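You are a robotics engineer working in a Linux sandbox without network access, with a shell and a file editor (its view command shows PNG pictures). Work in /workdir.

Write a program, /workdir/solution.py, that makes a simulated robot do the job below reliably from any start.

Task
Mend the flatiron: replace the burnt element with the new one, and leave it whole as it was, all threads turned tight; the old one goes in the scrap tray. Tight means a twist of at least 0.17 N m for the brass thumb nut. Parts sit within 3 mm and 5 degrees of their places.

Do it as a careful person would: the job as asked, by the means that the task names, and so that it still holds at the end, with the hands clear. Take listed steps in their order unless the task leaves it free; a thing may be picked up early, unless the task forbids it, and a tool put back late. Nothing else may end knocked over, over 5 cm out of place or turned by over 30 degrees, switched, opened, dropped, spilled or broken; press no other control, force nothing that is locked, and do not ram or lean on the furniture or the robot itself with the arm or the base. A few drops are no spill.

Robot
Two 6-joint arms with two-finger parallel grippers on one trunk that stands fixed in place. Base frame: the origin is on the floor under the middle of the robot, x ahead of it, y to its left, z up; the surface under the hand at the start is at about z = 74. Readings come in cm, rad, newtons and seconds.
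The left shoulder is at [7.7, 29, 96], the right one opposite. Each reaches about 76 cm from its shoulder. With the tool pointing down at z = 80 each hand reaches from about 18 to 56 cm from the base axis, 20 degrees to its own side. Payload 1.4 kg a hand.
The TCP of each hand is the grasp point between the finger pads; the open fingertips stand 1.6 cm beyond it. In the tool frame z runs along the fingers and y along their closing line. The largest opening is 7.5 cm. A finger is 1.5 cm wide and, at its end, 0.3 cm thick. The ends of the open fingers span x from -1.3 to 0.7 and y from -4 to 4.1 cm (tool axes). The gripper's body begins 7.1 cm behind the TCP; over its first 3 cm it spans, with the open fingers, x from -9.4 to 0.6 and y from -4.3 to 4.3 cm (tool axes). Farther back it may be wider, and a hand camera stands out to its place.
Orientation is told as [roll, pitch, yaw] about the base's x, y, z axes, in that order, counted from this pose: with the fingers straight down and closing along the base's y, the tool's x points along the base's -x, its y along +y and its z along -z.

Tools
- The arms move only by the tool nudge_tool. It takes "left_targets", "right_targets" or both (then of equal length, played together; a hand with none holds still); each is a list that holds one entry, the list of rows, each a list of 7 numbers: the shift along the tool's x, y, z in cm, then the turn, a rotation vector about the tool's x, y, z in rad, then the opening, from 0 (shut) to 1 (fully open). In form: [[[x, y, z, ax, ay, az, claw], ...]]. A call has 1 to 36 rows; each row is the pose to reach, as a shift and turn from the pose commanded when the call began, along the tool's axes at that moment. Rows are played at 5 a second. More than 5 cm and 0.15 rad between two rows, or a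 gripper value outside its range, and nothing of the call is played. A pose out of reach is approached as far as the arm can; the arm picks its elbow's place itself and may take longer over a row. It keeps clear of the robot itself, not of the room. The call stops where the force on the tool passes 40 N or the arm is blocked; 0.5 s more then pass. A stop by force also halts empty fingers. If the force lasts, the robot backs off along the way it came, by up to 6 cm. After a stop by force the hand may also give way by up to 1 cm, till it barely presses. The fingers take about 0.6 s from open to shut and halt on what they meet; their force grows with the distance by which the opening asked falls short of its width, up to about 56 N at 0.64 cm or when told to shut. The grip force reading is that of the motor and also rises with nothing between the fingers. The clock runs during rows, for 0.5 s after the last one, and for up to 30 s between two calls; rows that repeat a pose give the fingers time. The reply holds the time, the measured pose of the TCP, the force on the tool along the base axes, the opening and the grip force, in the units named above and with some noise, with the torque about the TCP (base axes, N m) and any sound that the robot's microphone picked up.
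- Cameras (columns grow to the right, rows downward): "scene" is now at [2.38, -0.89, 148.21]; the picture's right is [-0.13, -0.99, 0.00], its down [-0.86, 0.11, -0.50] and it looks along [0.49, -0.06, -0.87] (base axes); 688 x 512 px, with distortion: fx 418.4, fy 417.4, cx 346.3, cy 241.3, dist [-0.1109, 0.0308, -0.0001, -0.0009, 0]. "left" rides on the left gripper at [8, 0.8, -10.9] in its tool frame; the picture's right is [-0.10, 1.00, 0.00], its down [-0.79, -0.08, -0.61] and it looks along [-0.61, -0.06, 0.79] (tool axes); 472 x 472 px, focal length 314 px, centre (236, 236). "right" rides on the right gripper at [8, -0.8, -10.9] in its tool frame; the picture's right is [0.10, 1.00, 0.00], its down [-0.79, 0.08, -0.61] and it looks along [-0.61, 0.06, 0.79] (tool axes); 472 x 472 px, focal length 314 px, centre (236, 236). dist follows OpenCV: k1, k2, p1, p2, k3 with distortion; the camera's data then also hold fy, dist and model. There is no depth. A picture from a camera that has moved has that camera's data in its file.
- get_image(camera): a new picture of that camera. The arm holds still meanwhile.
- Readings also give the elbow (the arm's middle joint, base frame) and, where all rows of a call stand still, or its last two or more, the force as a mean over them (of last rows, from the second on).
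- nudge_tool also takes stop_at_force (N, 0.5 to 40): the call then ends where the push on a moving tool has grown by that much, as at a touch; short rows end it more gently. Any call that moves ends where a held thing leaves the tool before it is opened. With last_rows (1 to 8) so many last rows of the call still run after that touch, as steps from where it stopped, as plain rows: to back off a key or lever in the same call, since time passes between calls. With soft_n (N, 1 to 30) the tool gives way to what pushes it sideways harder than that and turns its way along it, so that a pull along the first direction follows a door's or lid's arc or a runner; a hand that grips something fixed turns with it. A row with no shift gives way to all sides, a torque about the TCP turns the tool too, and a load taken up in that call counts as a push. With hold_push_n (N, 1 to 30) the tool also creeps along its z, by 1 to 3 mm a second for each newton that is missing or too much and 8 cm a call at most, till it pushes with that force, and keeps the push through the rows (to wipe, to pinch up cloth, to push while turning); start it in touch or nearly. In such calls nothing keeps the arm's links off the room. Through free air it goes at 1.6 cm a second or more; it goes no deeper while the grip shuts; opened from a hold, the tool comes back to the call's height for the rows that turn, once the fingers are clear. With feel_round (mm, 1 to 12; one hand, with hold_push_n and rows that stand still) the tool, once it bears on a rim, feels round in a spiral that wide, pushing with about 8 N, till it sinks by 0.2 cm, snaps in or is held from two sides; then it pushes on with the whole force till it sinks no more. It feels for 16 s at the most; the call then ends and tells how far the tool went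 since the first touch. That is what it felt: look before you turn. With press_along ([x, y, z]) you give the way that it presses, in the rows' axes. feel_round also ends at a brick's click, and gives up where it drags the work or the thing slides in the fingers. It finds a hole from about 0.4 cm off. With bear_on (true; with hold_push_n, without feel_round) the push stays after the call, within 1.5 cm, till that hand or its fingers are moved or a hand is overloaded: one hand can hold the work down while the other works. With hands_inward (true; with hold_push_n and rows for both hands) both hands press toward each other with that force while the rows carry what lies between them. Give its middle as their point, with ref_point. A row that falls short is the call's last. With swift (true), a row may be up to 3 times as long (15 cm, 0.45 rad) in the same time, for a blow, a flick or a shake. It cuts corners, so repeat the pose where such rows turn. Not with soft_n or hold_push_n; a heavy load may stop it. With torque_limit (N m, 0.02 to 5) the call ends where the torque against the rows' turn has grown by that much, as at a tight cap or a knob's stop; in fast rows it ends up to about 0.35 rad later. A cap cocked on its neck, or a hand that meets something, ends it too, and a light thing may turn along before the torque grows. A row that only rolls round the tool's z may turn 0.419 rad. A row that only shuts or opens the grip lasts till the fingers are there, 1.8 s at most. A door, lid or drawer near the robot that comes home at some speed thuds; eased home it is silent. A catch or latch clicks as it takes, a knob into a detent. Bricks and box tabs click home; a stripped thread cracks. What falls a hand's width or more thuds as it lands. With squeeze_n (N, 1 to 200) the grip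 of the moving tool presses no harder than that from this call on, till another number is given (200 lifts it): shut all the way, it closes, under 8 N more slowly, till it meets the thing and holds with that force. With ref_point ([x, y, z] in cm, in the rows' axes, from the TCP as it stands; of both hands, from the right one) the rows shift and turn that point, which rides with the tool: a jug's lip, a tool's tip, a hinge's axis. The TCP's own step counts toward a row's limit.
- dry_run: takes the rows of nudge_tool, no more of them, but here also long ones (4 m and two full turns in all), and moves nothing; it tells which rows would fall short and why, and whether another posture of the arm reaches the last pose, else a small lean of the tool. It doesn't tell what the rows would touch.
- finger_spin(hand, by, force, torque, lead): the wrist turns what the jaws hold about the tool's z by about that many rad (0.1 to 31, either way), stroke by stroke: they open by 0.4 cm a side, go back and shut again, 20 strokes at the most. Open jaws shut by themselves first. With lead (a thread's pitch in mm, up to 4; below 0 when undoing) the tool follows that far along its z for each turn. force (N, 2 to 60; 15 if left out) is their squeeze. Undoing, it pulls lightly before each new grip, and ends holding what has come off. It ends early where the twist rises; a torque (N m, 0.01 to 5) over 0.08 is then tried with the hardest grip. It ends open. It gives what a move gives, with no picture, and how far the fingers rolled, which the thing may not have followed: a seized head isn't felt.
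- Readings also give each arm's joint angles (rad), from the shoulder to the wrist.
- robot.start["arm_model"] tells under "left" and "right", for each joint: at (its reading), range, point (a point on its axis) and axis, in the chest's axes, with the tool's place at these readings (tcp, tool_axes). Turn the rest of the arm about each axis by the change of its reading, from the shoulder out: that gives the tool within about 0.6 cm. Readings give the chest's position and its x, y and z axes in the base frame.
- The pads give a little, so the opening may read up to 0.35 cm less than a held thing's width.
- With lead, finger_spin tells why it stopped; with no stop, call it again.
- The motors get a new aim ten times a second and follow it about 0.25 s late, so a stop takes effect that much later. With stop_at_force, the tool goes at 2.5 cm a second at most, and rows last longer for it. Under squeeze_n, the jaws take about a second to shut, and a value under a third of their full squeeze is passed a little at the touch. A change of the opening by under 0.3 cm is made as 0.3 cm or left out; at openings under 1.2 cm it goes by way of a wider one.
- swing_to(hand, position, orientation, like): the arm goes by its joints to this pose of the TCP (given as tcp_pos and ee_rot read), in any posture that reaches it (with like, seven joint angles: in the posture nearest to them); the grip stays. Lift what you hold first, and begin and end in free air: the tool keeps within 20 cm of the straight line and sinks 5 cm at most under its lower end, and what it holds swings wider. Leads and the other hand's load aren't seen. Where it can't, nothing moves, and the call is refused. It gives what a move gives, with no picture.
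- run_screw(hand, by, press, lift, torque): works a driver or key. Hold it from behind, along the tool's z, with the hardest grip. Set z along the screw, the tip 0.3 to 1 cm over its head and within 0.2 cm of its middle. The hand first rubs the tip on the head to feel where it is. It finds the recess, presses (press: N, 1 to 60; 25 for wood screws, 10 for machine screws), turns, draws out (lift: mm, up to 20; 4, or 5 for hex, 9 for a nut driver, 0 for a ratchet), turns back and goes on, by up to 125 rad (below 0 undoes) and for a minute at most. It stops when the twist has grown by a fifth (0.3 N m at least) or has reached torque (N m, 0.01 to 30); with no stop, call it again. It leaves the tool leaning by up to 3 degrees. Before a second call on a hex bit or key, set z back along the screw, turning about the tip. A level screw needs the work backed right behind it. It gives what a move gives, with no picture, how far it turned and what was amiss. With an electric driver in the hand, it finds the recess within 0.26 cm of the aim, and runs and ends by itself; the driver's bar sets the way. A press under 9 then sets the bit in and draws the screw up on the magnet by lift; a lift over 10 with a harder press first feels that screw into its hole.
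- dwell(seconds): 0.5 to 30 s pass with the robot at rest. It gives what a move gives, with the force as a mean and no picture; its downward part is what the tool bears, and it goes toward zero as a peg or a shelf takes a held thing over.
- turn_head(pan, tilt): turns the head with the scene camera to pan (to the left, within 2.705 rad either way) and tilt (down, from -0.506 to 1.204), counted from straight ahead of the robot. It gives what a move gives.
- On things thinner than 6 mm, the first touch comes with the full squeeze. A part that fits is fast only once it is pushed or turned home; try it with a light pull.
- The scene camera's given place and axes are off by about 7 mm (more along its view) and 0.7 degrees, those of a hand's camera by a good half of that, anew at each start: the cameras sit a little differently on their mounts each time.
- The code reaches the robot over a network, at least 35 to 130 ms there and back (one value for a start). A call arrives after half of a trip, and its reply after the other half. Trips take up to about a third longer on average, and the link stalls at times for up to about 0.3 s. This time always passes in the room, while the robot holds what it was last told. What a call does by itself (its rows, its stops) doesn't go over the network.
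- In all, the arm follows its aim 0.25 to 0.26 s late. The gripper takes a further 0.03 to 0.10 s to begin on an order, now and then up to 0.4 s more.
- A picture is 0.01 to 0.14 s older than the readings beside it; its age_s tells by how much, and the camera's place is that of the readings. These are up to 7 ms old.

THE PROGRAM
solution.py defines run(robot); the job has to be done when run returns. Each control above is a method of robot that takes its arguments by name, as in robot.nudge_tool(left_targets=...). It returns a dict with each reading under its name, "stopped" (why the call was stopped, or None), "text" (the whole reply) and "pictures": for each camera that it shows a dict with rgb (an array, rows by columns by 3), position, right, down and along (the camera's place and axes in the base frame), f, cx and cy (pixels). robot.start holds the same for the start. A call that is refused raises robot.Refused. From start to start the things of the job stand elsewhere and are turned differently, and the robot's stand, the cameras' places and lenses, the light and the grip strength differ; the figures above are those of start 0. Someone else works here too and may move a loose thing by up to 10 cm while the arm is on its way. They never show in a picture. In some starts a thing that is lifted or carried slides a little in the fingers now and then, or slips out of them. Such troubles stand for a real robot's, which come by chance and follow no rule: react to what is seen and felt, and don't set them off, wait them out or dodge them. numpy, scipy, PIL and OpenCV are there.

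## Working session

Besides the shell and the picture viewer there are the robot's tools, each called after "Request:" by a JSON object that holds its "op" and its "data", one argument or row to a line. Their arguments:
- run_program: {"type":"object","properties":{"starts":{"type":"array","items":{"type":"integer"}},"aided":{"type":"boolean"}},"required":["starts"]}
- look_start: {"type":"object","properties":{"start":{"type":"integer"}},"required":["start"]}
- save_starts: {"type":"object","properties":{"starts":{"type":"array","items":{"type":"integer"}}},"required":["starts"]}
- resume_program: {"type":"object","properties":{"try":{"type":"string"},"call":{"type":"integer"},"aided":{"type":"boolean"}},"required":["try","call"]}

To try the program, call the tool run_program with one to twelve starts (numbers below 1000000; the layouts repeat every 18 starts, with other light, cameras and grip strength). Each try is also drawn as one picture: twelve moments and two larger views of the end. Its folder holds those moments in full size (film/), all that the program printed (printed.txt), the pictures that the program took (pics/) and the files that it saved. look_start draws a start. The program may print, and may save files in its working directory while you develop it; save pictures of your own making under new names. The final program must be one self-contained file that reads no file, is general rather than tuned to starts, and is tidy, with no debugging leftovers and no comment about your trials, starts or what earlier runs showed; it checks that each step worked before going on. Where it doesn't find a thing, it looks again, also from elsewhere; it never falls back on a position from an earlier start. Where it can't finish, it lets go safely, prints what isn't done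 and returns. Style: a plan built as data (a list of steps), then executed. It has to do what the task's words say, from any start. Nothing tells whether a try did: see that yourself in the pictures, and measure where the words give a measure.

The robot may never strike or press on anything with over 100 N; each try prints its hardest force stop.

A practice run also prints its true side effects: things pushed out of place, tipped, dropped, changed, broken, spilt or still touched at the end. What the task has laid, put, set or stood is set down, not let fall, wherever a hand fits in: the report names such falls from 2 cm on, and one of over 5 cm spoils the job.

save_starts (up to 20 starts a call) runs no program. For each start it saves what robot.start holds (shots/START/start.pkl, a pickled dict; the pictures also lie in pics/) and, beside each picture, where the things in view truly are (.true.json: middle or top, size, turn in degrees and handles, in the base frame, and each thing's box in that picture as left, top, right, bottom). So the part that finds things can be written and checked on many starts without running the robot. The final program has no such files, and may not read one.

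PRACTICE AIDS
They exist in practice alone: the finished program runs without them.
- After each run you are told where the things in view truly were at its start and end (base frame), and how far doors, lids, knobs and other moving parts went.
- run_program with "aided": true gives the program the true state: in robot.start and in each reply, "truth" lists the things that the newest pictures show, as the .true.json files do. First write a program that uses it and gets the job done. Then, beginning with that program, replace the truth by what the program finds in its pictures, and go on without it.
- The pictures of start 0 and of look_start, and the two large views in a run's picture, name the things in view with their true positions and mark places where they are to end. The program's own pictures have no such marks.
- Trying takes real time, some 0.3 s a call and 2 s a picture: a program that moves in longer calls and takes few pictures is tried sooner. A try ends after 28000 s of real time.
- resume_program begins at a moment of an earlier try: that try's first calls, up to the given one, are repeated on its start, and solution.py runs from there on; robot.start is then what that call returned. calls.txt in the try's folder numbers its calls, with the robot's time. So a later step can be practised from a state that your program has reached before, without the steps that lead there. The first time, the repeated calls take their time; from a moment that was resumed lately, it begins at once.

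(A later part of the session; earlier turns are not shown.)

```bash
cd /workdir; cat dev/src/80_plan.py
```

```text
# ------------------------------------------------------------------------------------- steps

def bring_iron(bench):
    if apart(bench.places["soleplate"], bench.spots["soleplate"]) > 1:
        carry(bench, "soleplate", bench.spots["soleplate"])
        locate(bench, bench.right, "soleplate")


def take_off(bench, name):
    arm = bench.right
    if bench.root(name) == "plate" != name:
        return
    if name not in bench.carrier:
        return lay_aside(bench, name)
    if name in NUTS:
        unscrew(bench, name)
    else:
        picture = take(bench, arm, name, HOLDS[name][0])
        if name == "plate" and element_clings(arm, picture):
            bench.attach("burnt element", "plate", UNDER_PLATE)
    set_down(bench, arm, raised(spot_for(bench, name), 0.3 * len(bench.riders(name))))


def pry_apart(bench):
    """The burnt element may be baked onto the plate: spread the fingers between them."""
    arm = bench.right
    if bench.carrier.get("burnt element") != "plate":
        return
    reach_for(bench, arm, "plate", WEDGE)
    for gap in np.linspace(4, WEDGE.width, 5):
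        arm.set_fingers(gap)
    parted = arm.gap > WEDGE.width - 0.5
    arm.set_fingers(WEDGE.width - 1)
    arm.glide(over(bench, "plate", arm.pose), 0.6)
    if not parted:
        raise Trouble("the burnt element doesn't come off the plate")
    bench.detach("burnt element")
    bench.places["plate"] = bench.places["plate"] @ flat(1.4)
    bench.places["burnt element"] = bench.places["burnt element"] @ flat(-0.8)


def put_on(bench, name):
    arm = bench.right
    if name in bench.carrier:
        return
    seat = thread_on(bench, name)
    lower(arm, seat, seat[:3, 2], 0.35)
    bench.attach(name, "soleplate", SEATS[name])
    let_go(bench, arm)
    pictures = [snapshot(bench, arm)]
    if not (recognise(bench, "soleplate", pictures, 1.5, 0.12) and sits(bench, name, pictures)):
        bench.detach(name)
        bench.lost = arm, name
        raise Trouble(f"the {name} doesn't sit right")


def screw_on(bench, name):
    arm = bench.right
    if name in bench.carrier:
        reach_for(bench, arm, name, nut_hold(bench, name, SWEEP))
    else:
        thread_on(bench, name)
        bench.attach(name, "soleplate", raised(SEATS[name], THREAD))
        arm.held, arm.load = None, 0.
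    while turns_out(bench, name) > 0.2:
        to_go = 2 * np.pi * (turns_out(bench, name) - 0.12)
        stroke(bench, name, max(wrist_turn(bench, name) - to_go, -SWEEP), 12)
        wind_back(bench, name, SWEEP)
    for _ in range(6):
        if turn_tight(bench, name):
            arm.set_fingers(NUT_HOLDS[0].opening)
            return arm.glide(over(bench, name, arm.pose), 0.6)
        wind_back(bench, name, SWEEP)
    raise Trouble(f"the {name} doesn't get tight")


def scrap(bench):
    def beds():
        return level(bench.places["tray"], bench.places["tray"][2, 3]) @ flat(yaw=[0, np.pi]) @ flat(0.2, z=TRAY_FLOOR)

    here, *ends = grip_eases(bench, "burnt element", np.array([bench.places["burnt element"], *beds()])).T
    merit = ends + 0.5 * np.minimum(ends, here).clip(0)
    bed, best = np.unravel_index(merit.argmax(), merit.shape)
    arm = grips(bench, "burnt element")[best][0]
    locate(bench, arm, "tray")
    if apart(bench.places["burnt element"], bench.places["tray"]) > 2:
        carry(bench, "burnt element", beds()[bed])
        locate(bench, arm, "tray")
    if apart(bench.places["burnt element"], bench.places["tray"]) > 2:
        raise Trouble("the burnt element isn't in the tray")


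def return_iron(bench):
    if apart(bench.places["soleplate"], bench.home) > 2.5:
        carry(bench, "soleplate", bench.home)


def inspect(bench):
    pictures = views(bench, bench.right, "soleplate", 2, 1.5)
    if not recognise(bench, "soleplate", pictures, 4, 0.2, UNSURE):
        raise Trouble("the iron is not to be seen")
    for name in ("cover", "knob", "handle", "front nut", "rear nut"):
        if not sits(bench, name, pictures):
            raise Trouble(f"the {name} doesn't sit right")


# -------------------------------------------------------------------------------------- plan

PLAN = [
    ("clear the head's view", clear_view),
    ("find the things", find_things),
    ("calibrate the arms", calibrate_arms),
    ("measure the things", measure_things),
    ("share out the board", arrange),
    ("bring the iron within reach", bring_iron),
    ("undo the front nut", take_off, "front nut"),
    ("undo the rear nut", take_off, "rear nut"),
    ("take off the handle", take_off, "handle"),
    ("take off the knob", take_off, "knob"),
    ("take off the cover", take_off, "cover"),
    ("take off the plate", take_off, "plate"),
    ("take off the burnt element", take_off, "burnt element"),
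    ("put on the new element", put_on, "new element"),
    ("free the plate", pry_apart),
    ("put on the plate", put_on, "plate"),
    ("put on the cover", put_on, "cover"),
    ("put on the knob", put_on, "knob"),
    ("put on the handle", put_on, "handle"),
    ("tighten the front nut", screw_on, "front nut"),
    ("tighten the rear nut", screw_on, "rear nut"),
    ("scrap the burnt element", scrap),
    ("put the iron back", return_iron),
    ("inspect the iron", inspect),
    ("draw the hands back", withdraw),
]
ATTEMPTS = 8


def free_hand(bench, arm):
    """Put back whatever a hand still holds; what has slipped out of it is noted as lost."""
    name = arm.held
    if name and abs(arm.gap - arm.hold.width) < 0.5:
        if name in SEATS and apart(arm.pose @ arm.grasp, bench.places["soleplate"] @ SEATS[name]) < 1.5:
            arm.glide(raised(arm.pose, max(depth_on_studs(bench, arm) + 2.2, 0)), 0.6)
        place, arm.origin = arm.origin, None
        set_down(bench, arm, spot_for(bench, name) if place is None else place)
    elif name:
        bench.places[name], bench.lost = level(arm.pose @ arm.grasp, FLOOR), (arm, name)
        arm.held, arm.load = None, 0.
    if arm.opening == 0:
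        arm.set_fingers(arm.gap + 1.3)


def recover(bench):
    """After a mishap, free the hands, draw them back and find what is lost."""
    for arm in bench.arms:
        free_hand(bench, arm)
    withdraw(bench)
    for arm in bench.arms:
        arm.reset_aim()
    if bench.lost:
        find_lost(bench, *bench.lost)
        bench.lost = None


def give_up(bench):
    for arm in bench.arms:
        free_hand(bench, arm)
    withdraw(bench)


def carry_out(bench, title, action, *arguments):
    for attempt in range(ATTEMPTS):
        try:
            if attempt and action is not give_up:
                recover(bench)
            action(bench, *arguments)
            return True
        except (Trouble, bench.robot.Refused) as trouble:
            print(f"Couldn't {title}: {trouble}.")
    return False


def run(robot):
    bench = Bench(robot)
    for number, step in enumerate(PLAN):
        if not carry_out(bench, *step):
            carry_out(bench, "let go safely", give_up)
            print("Not done: " + "; ".join(title for title, *_ in PLAN[number:]) + ".")
            return
    print("The iron is mended.")
```

```bash
cd /workdir; cat dev/src/60_looking.py; cat dev/src/40_arm.py
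```

```text
# ----------------------------------------------------------------------------------- looking

ROUND = ("knob", *NUTS)
LYING, STANDING, UNSURE = ([1, 1, z, tilt, tilt, 0.1] for z, tilt in ((0.02, 0.001), (0.05, 0.002), (0.7, 0.02)))


def sightings(bench, arm, target, margin=2.5):
    """Random tool poses in free air from which a hand's camera sees a point. A held thing stays level."""
    count, draw = 4000, bench.random.uniform
    if arm.held:
        tools = flat(yaw=draw(-0.7, 0.7, count // 4)) @ arm.aim
        tools[:, :3, 3] = point(arm.aim) + draw([-14, -14, 0], [14, 14, 1.5], (len(tools), 3))
        tools = tools[bench.support(arm.held, tools @ arm.grasp) > -3]
    else:
        heading = np.arctan2(*(target - arm.base[:3, 3])[1::-1])
        tools = (flat(yaw=heading + draw(-1.7, 1.7, count))
                 @ pose(turn=draw([-0.5, -0.7, 0], [0.5, 0.2, 0], (count, 3))) @ downward(0, 0, 0))
        sights = apply(arm.mount, draw([-0.3, -0.6, 1], [0.3, -0.1, 1], (count, 3)) * draw(17, 48, (count, 1)))
        tools[:, :3, 3] = target - np.einsum("nab,nb->na", tools[:, :3, :3], sights)
    tools = tools[(arm.leeway(tools) > 1) & (tools[:, 2, 3] < 108)]
    hull = arm.hull(tools)
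    tools = tools[np.minimum(clearance(hull, bench.obstacles()), hull[..., 2].min(-1) - FLOOR) > margin]
    if not len(tools):
        raise Trouble(f"the {arm.name} camera has no view")
    return tools


def snapshot(bench, arm):
    """A picture of the bench from a hand at rest, less what the hand holds."""
    arm.follow([arm.aim])
    return without_held(bench, arm, arm.photograph())


def without_held(bench, arm, picture):
    for prism in bench.shape(arm.held) if arm.held else []:
        picture.blank(apply(picture.tool @ arm.grasp, prism.corners()))
    return picture


def landmarks(shape):
    edges = contour(shape, vec(0, 0, 40))[0]
    return edges[::1 + len(edges) // 60]


def views(bench, arm, name, count, radius):
    """Pictures from different sides that show the most of a thing and of a rim round it."""
    edges = apply(bench.places[name], landmarks(bench.shape(name)))
    middle = edges.mean(0)
    points = edges + radius * unit((edges - middle) * [1, 1, 0])
    tools = sightings(bench, arm, middle)
    eyes = point(tools @ arm.mount)
    frame = without_held(bench, arm, arm.develop(bench.robot.start["pictures"][arm.name]))
    merit = (frame.shows(apply(frame.tool @ inverse(tools), points)).mean(1)
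             - 0.5 * hidden(bench.obstacles(name), eyes, middle)
             - 0.012 * np.linalg.norm(eyes - middle, axis=1) + 0.5 * unit(eyes - middle)[:, 2])
    pictures = []
    for _ in range(count):
        best = np.argmax(merit - 0.08 * np.abs(arm.joints(tools) - arm.joints(arm.aim)).max(1))
        merit += 0.025 * np.minimum(np.linalg.norm((eyes - eyes[best])[:, :2], axis=1), 12)
        travel(bench, arm, tools[best])
        pictures.append(snapshot(bench, arm))
    return pictures


def overview(bench):
    withdraw(bench)
    picture = Picture(bench.robot.get_image(camera="scene")["pictures"]["scene"])
    picture.eye = bench.levelling @ picture.given @ bench.scene_error
    return picture


def recognise(bench, name, pictures, radius, turn, spread=STANDING, guess=None):
    """Seek a loose thing round its last place, and note where it is; tells whether it was found."""
    shape, guess = bench.shape(name), bench.places[name] if guess is None else guess
    if name in ROUND:
        turn, spread = 0, [*LYING[:5], 1e-4]
    lean, trials = inverse(level(guess, guess[2, 3])) @ guess, []
    clearest = max(pictures, key=lambda picture: picture.shows(apply(guess, landmarks(shape))).mean())
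    for score, T in [*search(shape, guess, clearest, radius, turn), (0.15, guess @ inverse(lean))]:
        T, share, in_view = fit(shape, T @ lean, [clearest], spread)
        taken = radius > 5 and any(apart(T, bench.places[other]) < 2 for other in (*SEATS, "soleplate")
                                   if other in bench.places and other != name)
        trials.append((0 if taken else (score / max(in_view, 0.4) + share * min(in_view / 0.25, 1)) / 2, T))
    merit, T = max(trials, key=lambda trial: trial[0])
    T, share, _ = fit(shape, T, pictures, spread)
    found = min(merit, share) > (0.35 if name == "board" else 0.5)
    if found:
        bench.places[name] = T
    return found


def recognise_nut(bench, name, pictures):
    """Seek a loose nut however it lies: each picture votes for a lie, and together they tell the place."""
    guess = level(bench.places[name] @ flat(z=1.05), FLOOR)
    spots, trials = [point(search(NUT, guess, picture, 4, 0)[0][1]) for picture in pictures], []
    for lie, count in zip(NUT_LIES, (1, 24, 24, 1)):
        for yaw in yaw_of(guess) + np.arange(count) * 2 * np.pi / count:
            fits = [fit(NUT, flat(*spot, yaw) @ lie, [picture], np.repeat([0.3, 0.01], 3), (16, 12, 8, 6, 4, 3, 2))
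                    for spot, picture in zip(spots, pictures)]
            trials.append((np.mean([share for _, share, _ in fits]), np.array([T for T, *_ in fits]), lie, yaw))
    share, poses, lie, yaw = max(trials, key=lambda trial: trial[0])
    spot = flat(*np.median(point(poses @ inverse(lie)), axis=0), yaw)
    found = share > 0.65 and apart(spot @ lie, poses).max() < 1
    if found:
        bench.places[name] = fit(NUT, spot @ lie, pictures, np.repeat([0.3, 1e-4], 3), (8, 6, 4))[0]
    return found


def glance(bench, arm, name):
    """Look for an upright, loose thing from where the hand is."""
    return upright(bench.places[name]) and recognise(bench, name, [snapshot(bench, arm)], 1.5, 0.12)


def locate(bench, arm, name):
    """Find a loose thing from close by; if it is gone, seek it with the head's camera and from afar."""
    def from_near():
        if name in NUTS:
            return recognise_nut(bench, name, views(bench, arm, name, 3, 2.5))
        return recognise(bench, name, views(bench, arm, name, 2, 1.5), 4, 0.2, UNSURE)

    def from_head():
        return recognise(bench, name, [overview(bench)], 42, np.pi, LYING, lying @ flat(*point(inverse(lying) @ board)))

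    def from_afar():
        bench.places[name] = lying
        return any(recognise(bench, name, [picture], 14, np.pi) for picture in views(bench, arm, name, 3, 12))

    board, lying = bench.places["board"], level(bench.places[name], FLOOR)
    if not (from_near() or from_head() and from_near() or from_afar() and from_near()):
        raise Trouble(f"the {name} is not to be seen")


def check_grasp(bench, arm):
    """See how the held thing lies in the fingers."""
    if abs(arm.gap - arm.hold.width) > 0.5:
        raise Trouble(f"the {arm.held} has slipped")
    shape, picture = bench.shape(arm.held), arm.photograph()
    spread = [0.3, 0.3, 0.03, 0.01, 0.01, 1e-4] if arm.held in ROUND else [0.3, 0.3, 0.1, 0.03, 0.03, 0.03]
    trials = []
    for x, z, turn in itertools.product((0, -0.5, 0.5), (0, 0.4), (0, -0.1, 0.1)):
        guess = arm.pose @ pose((x, 0, z + 1), (0, turn, 0)) @ pose((0, 0, -1)) @ arm.grasp
        T, share, _ = fit(shape, guess, [picture], spread, (12, 8, 6, 4, 3, 2, 2))
        trials.append((share - 0.12 * bool(trials), T))
        if trials[-1][0] > 0.72:
            break
    share, T = max(trials, key=lambda trial: trial[0])
    if share > 0.4:
        arm.grasp = inverse(arm.pose) @ T
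    return picture


def sits(bench, name, pictures):
    """Whether pictures show a part in its seat."""
    carrier = bench.carrier[name]
    place, seat = bench.places[carrier], bench.seats[name]
    spread = [0.3, 0.3, 0.3] + [1e-4 if name in ROUND else 0.02] * 3
    T, share, _ = fit(bench.shape(carrier, name), place, pictures, spread)
    off = step_between(place @ seat, T @ seat)
    return share > 0.45 and np.linalg.norm(off[:3]) < 0.4 and np.linalg.norm(off[3:]) < 0.08


def element_clings(arm, picture):
    """Whether the terminal block of the burnt element shows at the heel of the held plate."""
    block = [prism.moved(UNDER_PLATE) for prism in SHAPES["burnt element"][1:4]]
    return fit(block, picture.tool @ arm.grasp, [picture], [0.2, 0.2, 0.1, 0.01, 0.01, 0.02])[1] > 0.5


def find_lost(bench, arm, name):
    """A part that slips over the studs falls into its seat; else it lies on the board."""
    lying = bench.places[name]
    if name in SEATS and apart(lying, bench.places["soleplate"] @ SEATS[name]) < 3:
        pictures = views(bench, arm, "soleplate", 2, 1.5)
        bench.attach(name, "soleplate", raised(SEATS[name], THREAD * (name in NUTS)))
        if recognise(bench, "soleplate", pictures, 4, 0.2) and sits(bench, name, pictures):
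            for rider in bench.riders(name):
                bench.attach(rider, "soleplate", SEATS[rider])
            return
        bench.detach(name)
        bench.places[name] = lying
    locate(bench, arm, name)


# ------------------------------------------------------------------------------------ survey

def find_things(bench):
    """Find the board and what lies on it with the head's camera."""
    picture, guess = overview(bench), flat(42, -10, FLOOR, -np.pi / 2)
    for name, height, radius, turn in [("board", 0, 30, np.pi / 2), ("soleplate", 0, 42, np.pi),
                                       ("tray", 0, 45, np.pi / 2), ("new element", STICK_HEIGHT, 45, np.pi)]:
        ranges = [(bench.places[name], 4, 0.1)] if name in bench.places else []
        if not any(recognise(bench, name, [picture], *extent, LYING, level(middle, FLOOR + height))
                   for middle, *extent in [*ranges, (guess, radius, turn)]):
            pan, tilt = bench.robot.start["head pan, tilt"] + bench.random.uniform(-0.15, 0.15, 2)
            bench.robot.turn_head(pan=float(pan), tilt=float(tilt))
            raise Trouble(f"the {name} is not to be seen")
        guess = bench.places["board"] = level(bench.places["board"], FLOOR)
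    bench.places["sticks"] = level(bench.places["new element"], FLOOR)


def clear_view(bench):
    for arm in bench.arms:
        arm.reset_aim()
        arm.swing([arm.rest])


def tour(bench, arm, count=12):
    """Pictures of the leaflet and the iron from postures that differ as much as they can."""
    tools = sightings(bench, arm, point(bench.places["board"], 0, 12, 2), 7)
    tools = tools[arm.hull(tools)[..., 2].min(1) > FLOOR + STUD_TOP + 4.5]
    joints, chosen, pictures, slips = arm.joints(tools), [0], [], []
    while len(chosen) < count:
        chosen.append(np.linalg.norm((joints[:, None] - joints[chosen]) / joints.std(0), axis=2).min(1).argmax())
    while chosen:
        chosen.sort(key=lambda k: -np.abs(joints[k] - arm.joints(arm.aim)).max())
        arm.swing([tools[chosen.pop()]])
        pictures.append(snapshot(bench, arm))
        slips.append(step_between(np.eye(4), inverse(arm.reading) @ pictures[-1].given @ inverse(arm.given_mount)))
    arm.swing([arm.rest])
    usual = pose(*np.median(slips, axis=0).reshape(2, 3))
    arm.given_mount = usual @ arm.given_mount
    for picture in pictures:
        picture.tool = picture.tool @ inverse(usual)
    return pictures


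def calibrate_arms(bench):
    scene, pictures = overview(bench), {arm: tour(bench, arm) for arm in bench.arms}
    for arm in bench.arms:
        arm.mount = mount_from_fingers(arm, pictures[arm])
    bench.scene_error = calibrate(scene, pictures)


def measure_things(bench):
    """The iron stands level on the board, so it tells how the calibrated frame has to be set straight."""
    locate(bench, bench.right, "soleplate")
    bench.home = level(bench.places["soleplate"], FLOOR)
    shift = bench.home @ inverse(bench.places["soleplate"])
    bench.levelling = shift @ bench.levelling
    for arm in bench.arms:
        arm.shift(shift)
    find_things(bench)
    bench.places["soleplate"] = bench.home
    locate(bench, bench.right, "new element")

# -------------------------------------------------------------------------------------- arms

SHOULDER, UPPER_ARM, FOREARM, WRIST = 2.0, 26.4, 25.22, 7.4
LINKS = [((0, 0, 0), 2), ((SHOULDER, 0, 0), 1), ((0, 0, UPPER_ARM), 1),
         ((0, 0, FOREARM), 1), ((0, 0, WRIST), 0), ((0, 0, 0), 2)]
HAND = pose((4.4, 0, 16.63))
JOINT_LOW, JOINT_HIGH = vec(-1.5, -0.7, 0.2, -1.27, -1.5, -2.03), vec(1.5, 2.0, 2.7, 1.75, 1.5, 2.03)
SWING_PLAY, PITCH_FLEX, LEAN_FLEX = 0.0022, 0.012, 0.011
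STIFFNESS = vec(8000, 8000, 8000, 2000, 1000, 1000)
MOST_LAG = vec(1.2, 1.2, 1.5, 0.06, 0.06, 0.06)
FULL_GAP = 7.5
FINGER = np.array([(0.843, 2.246, -5.365), (0.719, 0.691, -1.319), (0.65, 0.241, 1.498), (0.558, 0, 1.526),
                   (-0.518, 0, 1.577), (-1.67, 0, 0.16), (-2.834, 0.06, -1.162), (-8, 0, -7), (0.85, 2.3, -7)])


def fingers(gap):
    """The corners of both fingers as the hand's camera sees them, in the tool's frame."""
    return [(FINGER + [0, gap / 2, 0]) * [1, side, 1] for side in (-1, 1)]


def hand_hull(gap):
    """Points on the outside of the hand, in the tool's frame."""
    finger = [(0, 0.3, 1.6), (0.7, 0.8, -1.5), (-3, 0.3, -1.2), (0.8, 2.3, -5), (-5.5, 0.3, -4)]
    return np.array([(x, side * (gap / 2 + y), z) for x, y, z in finger for side in (-1, 1)]
                    + [(x, y, -6.8) for x in (-9.4, -6, -2.6, 0.8) for y in (-5.5, -2, 2, 5.5)]
                    + [(x, y, -8.8) for x in (4, 7, 10) for y in (-3, 0, 3)]
                    + [(0, 0, 1.6), (-9.4, -4, -24), (-9.4, 4, -24)])


class Arm:
    """One arm. `pose` is where its tool is and `aim` where it is told to be, both corrected by
    the offsets of the joints; `command` is the aim as the robot itself reckons it. `grasp` is
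    the pose of the `held` thing in the tool's frame, `load` its weight and `origin` where it lay."""

    def __init__(self, robot, name):
        self.robot, self.name = robot, name
        self.side = 1 if name == "left" else -1
        self.base = pose(vec(*robot.start["arm_model"][name]["point"][0][:2], 0) + robot.start["chest position"])
        self.frame, self.offsets, self.heading = np.eye(4), np.zeros(6), 0.
        self.take_readings(robot.start)
        self.command, self.aim, self.opening = self.reading, self.pose, self.gap
        self.held, self.hold, self.grasp, self.origin, self.load = None, None, None, None, 0.
        self.rest = downward(27, 42 * self.side, 100, 0.5 * self.side, -0.17)
        self.given_mount = inverse(self.reading) @ Picture.given_pose(robot.start["pictures"][name])
        self.mount = self.given_mount

    def shift(self, T):
        """Correct the place at which the whole arm is taken to stand."""
        self.frame, self.base, self.command = T @ np.array([self.frame, self.base, self.command])
        self.take_readings(self.reply)
        self.aim = self.pose

    def forward(self, joints):
        T = self.base
        for (shift, axis), angle in zip(LINKS, np.moveaxis(joints, -1, 0)):
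            T = T @ pose(shift, np.multiply.outer(angle, np.eye(3)[axis]))
        return T @ HAND

    def joints(self, tool):
        T = inverse(self.base) @ tool @ inverse(HAND)
        swing = np.arctan2(T[..., 1, 3], T[..., 0, 3])
        T = flat(yaw=-swing) @ T
        pitch = np.arctan2(T[..., 0, 2], T[..., 2, 2]) % (2 * np.pi)
        out, up = T[..., 0, 3] - SHOULDER - WRIST * np.sin(pitch), T[..., 2, 3] - WRIST * np.cos(pitch)
        elbow = np.arccos(np.clip((out ** 2 + up ** 2 - UPPER_ARM ** 2 - FOREARM ** 2)
                                  / (2 * UPPER_ARM * FOREARM), -1, 1))
        shoulder = np.arctan2(out, up) - np.arctan2(FOREARM * np.sin(elbow), UPPER_ARM + FOREARM * np.cos(elbow))
        return np.stack([swing, shoulder, elbow, pitch - shoulder - elbow,
                         -np.arcsin(np.clip(T[..., 1, 2], -1, 1)), np.arctan2(T[..., 1, 0], T[..., 1, 1])], -1)

    def bend(self, joints):
        """How far the links are off their motors: the offsets, and the hand's weight on the wrist."""
        return (self.offsets + np.multiply.outer(np.sin(joints[..., 1:4].sum(-1)), PITCH_FLEX * np.eye(6)[3])
                - np.multiply.outer(np.sin(joints[..., 4]), LEAN_FLEX * np.eye(6)[4]))

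    def motors(self, tool):
        joints = self.joints(tool)
        return joints - self.bend(joints - self.offsets)

    def leeway(self, tool):
        """Roughly how far the tool could go on from a pose; below zero it is out of reach."""
        motors = self.motors(tool)
        stretch = (UPPER_ARM + FOREARM) * (np.cos(JOINT_LOW[2] / 2) - np.cos(motors[..., 2] / 2))
        return np.minimum(stretch, 12 * np.minimum(motors - JOINT_LOW, JOINT_HIGH - motors).min(-1))

    def corrected(self, reading):
        """The true pose for a reading. The first joint has play and trails its motor."""
        joints = self.joints(reading)
        joints[0] = self.heading = np.clip(self.heading, joints[0] - SWING_PLAY, joints[0] + SWING_PLAY)
        return self.forward(joints + self.bend(joints))

    def sag(self, motors):
        """How far each newton in the hand turns the joints."""
        heights = self.forward(motors[:, None] + 1e-3 * np.eye(7, 6))[..., 2, 3]
        return (heights[:, :6] - heights[:, 6:]) / 1e-3 / STIFFNESS

    def take_readings(self, reply):
        self.reading = self.frame @ downward(*reply[self.name + "_tcp_pos"], *reply[self.name + "_ee_rot"][::-1])
        self.pose = self.corrected(self.reading)
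        self.gap = reply[self.name + "_finger_gap"]
        self.twist = reply[self.name + "_wrist_torque"][2]
        self.reply = reply

    def reset_aim(self):
        """In free air, tell the robot outright to stay where it is, so that its command is known."""
        position, orientation, joints = (list(self.reply[f"{self.name}_{key}"])
                                         for key in ("tcp_pos", "ee_rot", "joint angles"))
        self.command, self.aim = self.reading, self.pose
        self.take_readings(self.robot.swing_to(hand=self.name, position=position, orientation=orientation, like=joints))

    def follow(self, aims, load=None, **options):
        """Play these aims, one a row, and meanwhile take up or give off a load."""
        motors = self.motors(np.array(aims))
        loads = np.linspace(self.load, self.load if load is None else load, len(aims) + 1)[1:]
        commands = self.forward(np.clip(motors + loads[:, None] * self.sag(motors), JOINT_LOW, JOINT_HIGH))
        self.load = loads[-1]
        for first in range(0, len(commands), 36):
            batch = commands[first:first + 36]
            rows = [[*step_between(np.eye(4), inverse(self.command) @ T).tolist(), min(self.opening / FULL_GAP, 1.)]
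                    for T in batch]
            reply = self.robot.nudge_tool(**{self.name + "_targets": [rows]}, **options)
            self.take_readings(reply)
            self.command, self.aim = batch[-1], aims[first + len(batch) - 1]
            if reply["stopped"]:
                self.command, self.aim = self.reading, self.pose
                raise Trouble(f"the {self.name} arm was stopped: {reply['stopped']}")

    def swing(self, poses, pace=4.):
        """Go through poses by the joints, starting and ending gently."""
        corners = self.joints(np.array([self.aim, *poses]))
        joints = np.vstack([np.linspace(a, b, 6) for a, b in zip(corners, corners[1:])])
        steps = np.array([step_between(A, B) for A, B in itertools.pairwise(self.forward(joints))])
        sizes = np.maximum(np.linalg.norm(steps[:, :3], axis=1) / pace, np.linalg.norm(steps[:, 3:], axis=1) / 0.13)
        clock = np.r_[0, np.cumsum(sizes + 1e-6)]
        rows = np.linspace(-0.6, clock[-1] + 0.6, int(clock[-1] + 1.2) + 2)[1:]
        self.follow(self.forward(np.array([np.interp(rows, clock, angles) for angles in joints.T]).T))

    def steer(self, target, gain=1., pace=1.):
        """One straight move to a target, aimed beyond it by as much as the tool now trails."""
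        goal = stepped(self.pose, gain * step_between(self.pose, target))
        lag = np.clip(step_between(self.pose, self.aim), -MOST_LAG, MOST_LAG)
        self.follow(line(self.aim, stepped(goal, lag), pace))

    @property
    def pressure(self):
        """How far the aim lies below the tool; each cm is about 7 N."""
        return self.pose[2, 3] - self.aim[2, 3]

    def miss(self, target):
        return np.linalg.norm(step_between(self.pose, target) * [1, 1, 1, 8, 8, 8])

    def glide(self, goal, tolerance=0.15):
        """Go straight to a goal in short moves, then close in on it."""
        for waypoint in line(self.pose, goal, 2.5):
            self.steer(waypoint)
            if self.miss(waypoint) > 1.8:
                raise Trouble(f"the {self.name} hand is held up")
        for attempt in range(6):
            if self.miss(goal) < tolerance * (1 + attempt / 5):
                return
            self.steer(goal, 0.7)
        if self.miss(goal) > tolerance + 0.45:
            raise Trouble(f"the {self.name} hand doesn't get to its place")

    def jiggle(self, reach, bearing, rounds=4):
        """Ease off what the tool rests on, then come down again while rocking to and fro."""
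        rows = np.arange(4 * rounds + 1)
        across = reach * np.sin(rows * np.pi / 2) * np.exp(1j * (bearing + 0.3 * rows))
        steps = np.c_[across.real, across.imag, np.linspace(0.25, -0.5, len(rows)), 0 * rows, 0 * rows,
                      0.05 * reach * np.sin(rows * 3 * np.pi / 8)]
        self.follow([*(stepped(self.pose, step) for step in steps), raised(self.pose, -0.8)])

    def set_fingers(self, opening, squeeze=200):
        self.opening = opening
        self.follow([self.aim], squeeze_n=squeeze)

    def wrist(self, tools):
        """Points on the motor that stands out ahead of the wrist."""
        middle, along = point(tools, *-point(HAND)), tools[..., :3, 2]
        across = unit(np.cross([0, 0, 1], middle - point(self.base)))
        return np.stack([middle + 10 * np.cross(along, across) + 3.5 * rim for rim in (along, across, -across)], -2)

    def hull(self, tools):
        """Points on the wrist, the hand and what it holds, for each of these poses."""
        points = [hand_hull(max(self.gap, self.opening))]
        if self.held:
            points.append(apply(self.grasp, footprint(self.held)))
        return np.concatenate([self.wrist(tools), apply(tools, np.vstack(points))], -2)

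    def photograph(self):
        data = self.robot.get_image(camera=self.name)["pictures"][self.name]
        self.pose = self.corrected(self.frame @ Picture.given_pose(data) @ inverse(self.given_mount))
        return self.develop(data)

    def develop(self, data):
        picture = Picture(data, self.mount)
        for finger in fingers(self.gap):
            picture.blank(finger[1:7])
            picture.blank(finger[[0, 1, 6, 7, 8]])
        picture.blank(np.array([(0.8, y, z) for y in (-7, 7) for z in (-5.6, -10)]))
        picture.tool, picture.eye = self.pose, self.pose @ self.mount
        return picture
```

```bash
cd /workdir; cat dev/src/00_head.py dev/src/25_parts.py dev/src/50_bench.py
```

```text
"""Mend the flatiron: strip it, swap the burnt element for the new one and build it up again.

Lengths are in cm, angles in rad. A pose is a 4 x 4 matrix; a step between two poses is a shift
and a rotation vector. The frame of every part of the iron has x toward the tip and its origin
in the part's underside.
"""
import collections
import functools
import itertools

import cv2
import numpy as np
from scipy.optimize import least_squares
from scipy.spatial.transform import Rotation


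class Trouble(Exception):
    """A step did not work."""




# ------------------------------------------------------------------------------------- parts

FRONT_STUD, REAR_STUD, SHAFT, BLOCK = 3.7, -5.7, -1.0, -8.2
STUDS, STUD_TOP, THREAD, PITCH = (FRONT_STUD, REAR_STUD), 12.0, 0.6, 0.1


def stud_holes(z, radius=0.38):
    return [Prism(disc(x, 0, radius), z, z) for x in STUDS]


def element_shape(shade, edges="far foot"):
    sheet = boat((-9.48, -7.59, -4.48, -1.21, 2.01, 4.96, 7.42, 9.13), (4.17, 4.46, 4.56, 4.36, 3.73, 2.66, 1.29, 0.02))
    return [Prism(sheet, 0, 0.3, edges, shade), Prism(slab(BLOCK, 0, 1.67, 3.3, 0.2), 0.3, 1.75, "far near"),
            *(Prism(disc(BLOCK, y, 0.33), 1.75, 1.95, "far near") for y in (-0.9, 0.9)), *stud_holes(0.3, 0.35)]


SOLE = boat((-10.21, -7.7, -4.39, -1.18, 2.06, 4.99, 7.75, 10.2), (4.81, 5.23, 5.32, 5.11, 4.48, 3.45, 1.95, 0.06))
PLATE = boat((-7.0, -4.48, -1.2, 1.98, 4.95, 7.45, 8.96), (4.39, 4.49, 4.28, 3.68, 2.57, 1.18, 0.02))
COVER = boat((-10.23, -9.99, -7.59, -4.45, -1.2, 2.09, 4.99, 7.76, 10.14),
             (4.6, 4.87, 5.24, 5.33, 5.13, 4.49, 3.45, 1.99, 0.15))
NUT = [Prism(disc(0, 0, 1.16), 1.45, 1.62, "far near", "brass"), Prism(disc(0, 0, 0.33), 1.62, 1.62),
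       Prism(disc(0, 0, 1.2), 0.48, 1.45, "foot sides"), Prism(disc(0, 0, 0.65), 0, 0.48, "foot")]
SHAPES = {
    "board": [Prism(slab(0, 0, 82, 32), -0.9, 0, "far near", "wood")],
    "tray": [Prism(slab(0, 0, 21.5, 12.5, 0.75), 0, 2.65, "far near", "red")],
    "soleplate": [Prism(SOLE, 0, 0.8, "far near", "grey"),
                  *(Prism(disc(x, 0, 0.29), 0.8, 11.9, "sides") for x in STUDS),
                  *(Prism(disc(x, 0, 0.2), 11.9, STUD_TOP, "far near") for x in STUDS)],
    "burnt element": element_shape("dull"),
    "new element": element_shape("grey"),
    "plate": [Prism(PLATE, 0, 0.8, "far foot", "grey"), Prism(slab(SHAFT, 0, 3.55, 3.55), 0.8, 1.6, "foot"),
              Prism(slab(SHAFT, 0, 2.8, 2.8), 1.6, 2.2, ""), Prism(disc(SHAFT, 0, 1.0), 2.2, 2.5, "", "brass"),
              Prism(disc(SHAFT, 0, 0.38), 2.5, 5.1, ""), *stud_holes(0.8)],
    "cover": [Prism(COVER, 0, 3.41, "far near", "grey"), Prism(slab(-1.07, 0, 12.96, 4.6, 1.5), 3.41, 4.6, "far near"),
              *stud_holes(4.6), Prism(disc(SHAFT, 0, 0.55), 4.6, 4.6)],
    "knob": [Prism(disc(0, 0, 1.98), 0.07, 1.19, "far foot", "red"), Prism(disc(0, 0, 0.46), 1.19, 1.19)],
    "handle": [Prism(slab(-1.25, 0, 13.48, 2.56, 1.27), 3.38, 4.94, "far foot", "dark"),
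               *(Prism(disc(x, 0, 1.13), 0, 3.38, "foot sides") for x in STUDS), *stud_holes(5.2, 0.59)],
    "front nut": NUT,
    "rear nut": NUT,
}
SEATS = {"burnt element": flat(z=0.8), "new element": flat(z=0.8), "plate": flat(z=1.1), "cover": flat(z=0.8),
         "knob": flat(SHAFT, z=5.4), "handle": flat(z=5.4),
         "front nut": flat(FRONT_STUD, z=10.6), "rear nut": flat(REAR_STUD, z=10.6)}
UNDER_PLATE = inverse(SEATS["plate"]) @ SEATS["burnt element"]

# How far above its seat a part meets the studs or the shaft, and its weight in N.
ENTRY = {"burnt element": 11.2, "new element": 11.2, "plate": 10.9, "cover": 8.0, "knob": 0.8, "handle": 6.6,
         "front nut": 1.4, "rear nut": 1.4}
WEIGHT = {"soleplate": 5., "burnt element": 0.5, "new element": 0.5, "plate": 4., "cover": 1.8, "knob": 0.1,
          "handle": 0.7, "front nut": 0.2, "rear nut": 0.2}

# The room that a loose thing takes up; that of the board is the leaflet behind it.
ROUGH = boat((-10.2, 2, 10.2), (5.3, 5.0, 0.7))
BULK = {
    "robot": [Prism(slab(-10, 0, 50, 90), 0, 90), Prism(slab(-12.5, 0, 50, 74), 90, 200)],
    "board": [Prism(slab(0, 27 + 0.58 * low, 42, 21), 0, high)
              for low, high in itertools.pairwise((0, 3, 7, 10, 14, 18, 27))],
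    "sticks": [Prism(slab(-2.3, 0, 12, 10), 0, 0.8)],
    "tray": SHAPES["tray"],
    "soleplate": [Prism(ROUGH, 0, 4.6), Prism(slab(-1.2, 0, 13.6, 4), 4.6, 12.6)],
    "burnt element": [Prism(ROUGH * 0.92, 0, 2)],
    "new element": [Prism(ROUGH * 0.92, 0, 2)],
    "plate": [Prism(ROUGH * [1.02, 0.9], -0.3, 2), Prism(slab(SHAFT, 0, 4, 4), 2, 5.1)],
    "cover": [Prism(ROUGH, 0, 4.6)],
    "knob": [Prism(slab(0, 0, 4.5, 4.5), 0, 1.3)],
    "handle": [Prism(slab(-1.25, 0, 13.5, 4.5), 0, 5.2)],
    "front nut": [Prism(slab(0, 0, 3.5, 3.5), 0, 1.6)],
    "rear nut": [Prism(slab(0, 0, 3.5, 3.5), 0, 1.6)],
}
FLOOR, STICK_HEIGHT, TRAY_FLOOR = 74.9, 0.8, 0.35

# A nut that has fallen stands upright, leans, stands on its rim or lies on its head.
NUTS = ("front nut", "rear nut")
NUT_LIES = np.array([pose((0, 0, height), (0, tilt, 0)) @ flat(z=-1.05)
                     for tilt, height in ((0, 1.05), (0.7, 1.2), (np.pi / 2, 1.2), (np.pi, 0.57))])


class Hold(collections.namedtuple("Hold", "spot yaw pitch width opening")):
    """A way to grip a part: where the pads touch, how the hand is turned, and the fingers' gaps."""

    @property
    def tool(self):
        return downward(*self.spot, self.yaw, self.pitch) @ pose((0, 0, -1.0))


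# The first hold of a part is the one that keeps the hand clear of the studs.
ACROSS, ALONG = np.pi, np.pi / 2
ELEMENT_HOLDS = [Hold((BLOCK, 0, 1.25), ACROSS, 0.1, 3.3, 5.0), Hold((BLOCK, 0, 1.25), ALONG, 0, 1.67, 3.4)]
NUT_HOLDS = [Hold((0, 0, z), yaw, pitch, 2.4, 3.8)
             for z, yaw, pitch in ((1.15, ALONG, 0), (1.15, ACROSS, 0), (0.65, ACROSS, np.pi))]
HOLDS = {
    "soleplate": [Hold((SHAFT, 0, 9.5), ACROSS, 0, 2.56, 4.4)],
    "burnt element": ELEMENT_HOLDS,
    "new element": ELEMENT_HOLDS,
    "plate": [Hold((SHAFT, 0.1, 1.6), ALONG, 0.17, 3.58, 5.0), Hold((SHAFT, 0, 1.6), ACROSS, 0, 3.58, 5.2)],
    "cover": [Hold((SHAFT, 0, 4.3), ACROSS, 0, 4.5, 6.2)],
    "knob": [Hold((0, 0, 0.9), yaw, 0, 3.9, 5.6) for yaw in (ACROSS, ALONG)],
    "handle": [Hold((SHAFT, 0, 4.1), ACROSS, 0, 2.56, 4.2)],
    "front nut": NUT_HOLDS,
    "rear nut": NUT_HOLDS,
}
WEDGE = Hold((-5, 0.1, 1.7), ALONG, 0.17, 6.0, 2.6)


# --------------------------------------------------------------------------------- the bench

@functools.cache
def footprint(name):
    """Points spread over the underside of the room that a thing takes up."""
    prism = BULK[name][0]
    spots = np.vstack([prism.outline, prism.rim[4::9], 0.35 * prism.rim[::16] + 0.65 * prism.rim.mean(0)])
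    return np.c_[spots, np.full(len(spots), prism.bottom)]


def clearance(points, prisms):
    """The least distance of each set of points from the prisms."""
    return np.min([np.maximum(prism.outside(points), points[..., 2] - prism.top).min(-1) for prism in prisms], axis=0)


class Bench:
    """The robot and what it knows: the `places` of the loose things, the `seats` of the parts
    that ride on a `carrier`, and the `spots` that are kept free to lay things on."""

    def __init__(self, robot):
        self.robot = robot
        self.arms = self.right, self.left = Arm(robot, "right"), Arm(robot, "left")
        self.scene_error, self.levelling = np.eye(4), np.eye(4)
        self.places, self.spots, self.home, self.lost = {"robot": np.eye(4)}, {}, None, None
        self.carrier = {name: "soleplate" for name in SEATS if name != "new element"}
        self.seats = dict(SEATS)
        self.random = np.random.default_rng(0)

    def root(self, name):
        return self.carrier.get(name, name)

    def riders(self, name):
        return [rider for rider in self.carrier if self.carrier[rider] == name]

    def pose_of(self, name):
        return self.places[self.carrier[name]] @ self.seats[name] if name in self.carrier else self.places[name]

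    def shape(self, name, only=None):
        """A loose thing with its riders. With `only`, the other parts just hide that one."""
        members = [(name, np.eye(4))] + [(rider, self.seats[rider]) for rider in self.riders(name)]
        return [prism.moved(seat, only in (None, member)) for member, seat in members for prism in SHAPES[member]]

    def attach(self, name, carrier, seat):
        self.places.pop(name, None)
        self.carrier[name], self.seats[name] = carrier, seat

    def detach(self, name):
        self.places[name] = self.pose_of(name)
        self.carrier.pop(name, None)

    def obstacles(self, *ignored, spots=()):
        ignored = {*ignored, *(arm.held for arm in self.arms)}
        return [prism.moved(T) for name, T in [*self.places.items(), *spots] if name not in ignored
                for prism in BULK[name]]

    def random_spots(self, count):
        return self.places["board"] @ flat(*self.random.uniform([-39, -14, 0, -2], [39, 14, 0, 2], (count, 4)).T)

    def support(self, name, spots):
        """How far the bearing part of a thing lies inside the board's edge."""
        core = footprint(name) * [0.75, 0.6, 1] - [1.5, 0, 0]
        return -SHAPES["board"][0].outside(apply(inverse(self.places["board"]) @ spots, core)).max(-1)


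# ---------------------------------------------------------------------------------- planning

AMPLE = 2.5
BENEATH = {"new element": "sticks", "plate": "burnt element", "burnt element": "tray"}


def reach_ease(bench, arm, tools, lift=5.):
    wrist_room = clearance(apply(inverse(bench.places["board"]), arm.wrist(tools)), BULK["board"])
    return np.min([arm.leeway(tools), arm.leeway(raised(tools, lift)), wrist_room], axis=0)


def hold_ease(bench, arm, name, hold, places):
    """The margin, of reach and of room, with which a hand can take a thing at these places."""
    tools = places @ hold.tool
    hull = hand_hull(hold.opening)
    rooms = [clearance(apply(tools, hull), bench.obstacles(name, BENEATH.get(name))),
             apply(tools, hull[hull[:, 2] < -4.5])[..., 2].min(-1) - FLOOR]
    return np.minimum(np.min([reach_ease(bench, arm, tools), *rooms], axis=0), AMPLE)


def grips(bench, name):
    return [(arm, hold._replace(yaw=hold.yaw - flip, pitch=hold.pitch + lean)) for arm in bench.arms
            for hold in HOLDS[name] for flip in (0, np.pi) for lean in 0.12 * np.arange(-8, 8)]


def grip_eases(bench, name, places):
    """How well each grip suits each place; the fingers should point down and have to close level."""
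    return np.array([hold_ease(bench, arm, name, hold, places) - (np.pi - tilt_of(places @ hold.tool))
                     - 10 * (places @ hold.tool)[:, 2, 1] ** 2 for arm, hold in grips(bench, name)])


def move_eases(bench, name, ends, places):
    """For each of the ends, how well the best grip serves for a move between it and each place."""
    between = grip_eases(bench, name, places)
    return np.array([np.minimum(between, end[:, None]).max(0) for end in grip_eases(bench, name, np.array(ends)).T])


def free_spots(bench, name):
    spots = bench.random_spots(2000)
    room = np.minimum(bench.support(name, spots), clearance(apply(spots, footprint(name)), bench.obstacles(name)))
    if room.max() < 2:
        raise Trouble(f"there is no room for the {name}")
    return spots[room >= 2][:300]


def work_at(name):
    """The tool poses, each with its gap and lift, that the right hand takes up at a thing's spot."""
    if name == "soleplate":
        return [(SEATS[part] @ HOLDS[part][0].tool, HOLDS[part][0].opening, STUD_TOP + 3.5 - SEATS[part][2, 3])
                for part in SEATS]
    holds = [HOLDS[name][0]] + [WEDGE._replace(opening=WEDGE.width)] * (name == "plate")
    return [(hold.tool, hold.opening, 5.) for hold in holds]


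@functools.cache
def claim(name):
    """Points on a thing at its spot and on the hand that works there."""
    points = [apply(tool, hand_hull(gap)) for tool, gap, _ in work_at(name)]
    if name == "soleplate":
        points.append(np.c_[disc(SHAFT, 0, 11.5) * [1.4, 1], np.full(20, 19.5)])
    return np.unique(np.vstack([footprint(name), *points]), axis=0)


def work_ease(bench, name, spots, obstacles):
    """The margin, of reach and of room, with which the right hand can work on a thing at these spots."""
    reaches = [reach_ease(bench, bench.right, spots @ tool, lift) for tool, _, lift in work_at(name)]
    rooms = [bench.support(name, spots), clearance(apply(spots, claim(name)), obstacles)]
    return np.minimum(np.min(reaches + rooms, axis=0), AMPLE)


def work_spots(bench, name, obstacles):
    spots = bench.random_spots(12000)
    spots = spots[np.minimum(bench.right.leeway(spots @ work_at(name)[0][0]), bench.support(name, spots)) > 0][:1500]
    spots = spots[work_ease(bench, name, spots, obstacles) > 0]
    if not len(spots):
        raise Trouble(f"there is no room for the {name}")
    return spots


def best_spot(bench, name, options, spots, ignored):
    """The option that leaves the most margin beside the spots of the other things, and that margin."""
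    others = [(other, spot) for other, spot in spots.items() if other != name]
    ease = work_ease(bench, name, options, bench.obstacles(ignored, spots=others))
    for other, spot in others:
        ease = np.minimum(ease, clearance(apply(inverse(options) @ spot, claim(other)), BULK[name]))
    return options[ease.argmax()], ease.max()


def spot_for(bench, name):
    """The spot kept for a thing, or a new one if something lies there now."""
    obstacles = bench.obstacles(name)
    if name not in bench.spots or work_ease(bench, name, bench.spots[name], obstacles) < 0:
        bench.spots[name] = best_spot(bench, name, work_spots(bench, name, obstacles), bench.spots, name)[0]
    return bench.spots[name]


def lay_out(bench, choices, fixed):
    """Give each thing a spot, then let them shuffle apart; gives the least margin and the spots."""
    spots, margins = dict(fixed), {}
    for shuffle in np.geomspace(2.5, 0.4, 9):
        for name in (name for name in choices if name not in fixed):
            tried = bench.random.choice(choices[name], 50)
            if name in spots:
                shifts = bench.random.normal(0, shuffle, (50, 4)) * [1, 1, 0, 0.1]
                tried = np.vstack([[spots[name]], spots[name] @ flat(*shifts.T), tried])
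            spots[name], margins[name] = best_spot(bench, name, tried, spots, "soleplate")
        if min(margins.values()) >= AMPLE:
            break
    return min(margins.values()), spots


def arrange(bench):
    """Choose where the iron is worked on, at best where it stands, and where its parts wait."""
    obstacles, iron, element = bench.obstacles("soleplate"), bench.places["soleplate"], bench.places["new element"]
    choices = {name: work_spots(bench, name, obstacles)
               for name in ("soleplate", "plate", "cover", "new element", "handle", "knob", "front nut", "rear nut")}
    for name in ("soleplate", "new element"):
        direct, = move_eases(bench, name, [bench.places[name]], choices[name][:300])
        choices[name] = choices[name][:300][direct > direct.max() - 0.6]
    at_hand = hold_ease(bench, bench.right, "new element", ELEMENT_HOLDS[0], element) > 0.5
    may_stay, best = work_ease(bench, "soleplate", iron, obstacles) > 1, 0.5
    for attempt in range(16):
        stays = may_stay and attempt < 2
        margin, spots = lay_out(bench, choices, dict([("new element", element)] * int(at_hand)
                                                     + [("soleplate", iron)] * int(stays)))
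        if margin + stays / 2 > best:
            best, bench.spots = margin + stays / 2, spots
        if best > 2:
            break
    if not bench.spots:
        raise Trouble("there is no room to work on the board")


def needed_lift(bench, points):
    """How far each set of points has to rise to pass over the board and everything on it."""
    tops = [np.where(prism.outside(points) < (1.8 if prism.top < FLOOR + 15 else 0), prism.top, FLOOR)
            for prism in bench.obstacles()]
    return np.maximum(np.max(tops - points[..., 2], axis=(0, -1)) + 1.8, 0)


def direct_ways(arm, goal):
    """Poses on the straight line to a goal, and on the curve along which the joints turn evenly."""
    curve = arm.forward(np.linspace(arm.joints(arm.aim), arm.joints(goal), 41))
    headings = np.unwrap(yaw_of(curve))
    turn = headings[-1] - headings[0]
    lean = step_between(arm.aim, flat(yaw=-turn) @ goal)[3:]
    straight = flat(yaw=np.linspace(0, turn, 41)) @ pose(turn=np.linspace(0, lean, 41)) @ arm.aim
    straight[:, :3, 3] = np.linspace(point(arm.aim), point(goal), 41)
    return straight, curve


def route(bench, arm, goal):
    """A low and short way from straight over the tool to straight over a goal. Loads stay over the board."""
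    ways, early = [], np.interp(np.arange(41), [0, 8, 32], [0, 1, 0])[:, None]
    for size, direct in itertools.product(np.linspace(0, 9, 25), direct_ways(arm, goal)):
        first, last = detours = bench.random.normal(0, size, (2, 3)) * [1, 1, 0] * bench.random.integers(0, 2, (2, 1))
        way = pose(early * first + early[::-1] * last) @ direct
        lift = np.pad(needed_lift(bench, arm.hull(way)), 1)
        lift = np.max([lift[:-2], lift[1:-1], lift[2:]], axis=0)
        way = raised(way, np.minimum(np.maximum.accumulate(lift), np.maximum.accumulate(lift[::-1])[::-1]))
        strain = max(0.2 - arm.leeway(way).min(), 0)
        overhang = max(1 - bench.support(arm.held, way @ arm.grasp).min(), 0) if arm.held else 0
        ways.append((way[:, 2, 3].mean() + 0.3 * np.linalg.norm(detours, axis=1).sum() + 10 * strain + overhang, way))
        if strain + overhang == 0 and lift.max() < max(lift[0], lift[-1], 4) + 1:
            break
    way = min(ways, key=lambda entry: entry[0])[1]
    if arm.leeway(way).min() < -2 or arm.leeway(goal) < -0.5:
        raise Trouble(f"the {arm.name} hand has no free way")
    return way


def travel(bench, arm, goal):
    """Move a hand through free air; the other one first gets out of the way."""
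    if goal is not arm.rest:
        withdraw(bench, *(other for other in bench.arms if other is not arm))
    way, pace = route(bench, arm, goal), 2.5 if arm.held else 4.
    if way[0][2, 3] > arm.aim[2, 3] + 1:
        arm.follow(line(arm.aim, way[0], 2.))
    arm.swing(way, pace)
    if way[-1][2, 3] > goal[2, 3] + 0.2:
        arm.follow(line(arm.aim, goal, 2.))


def withdraw(bench, *arms):
    for arm in arms or bench.arms:
        if arm.miss(arm.rest) > 3:
            travel(bench, arm, arm.rest)
```

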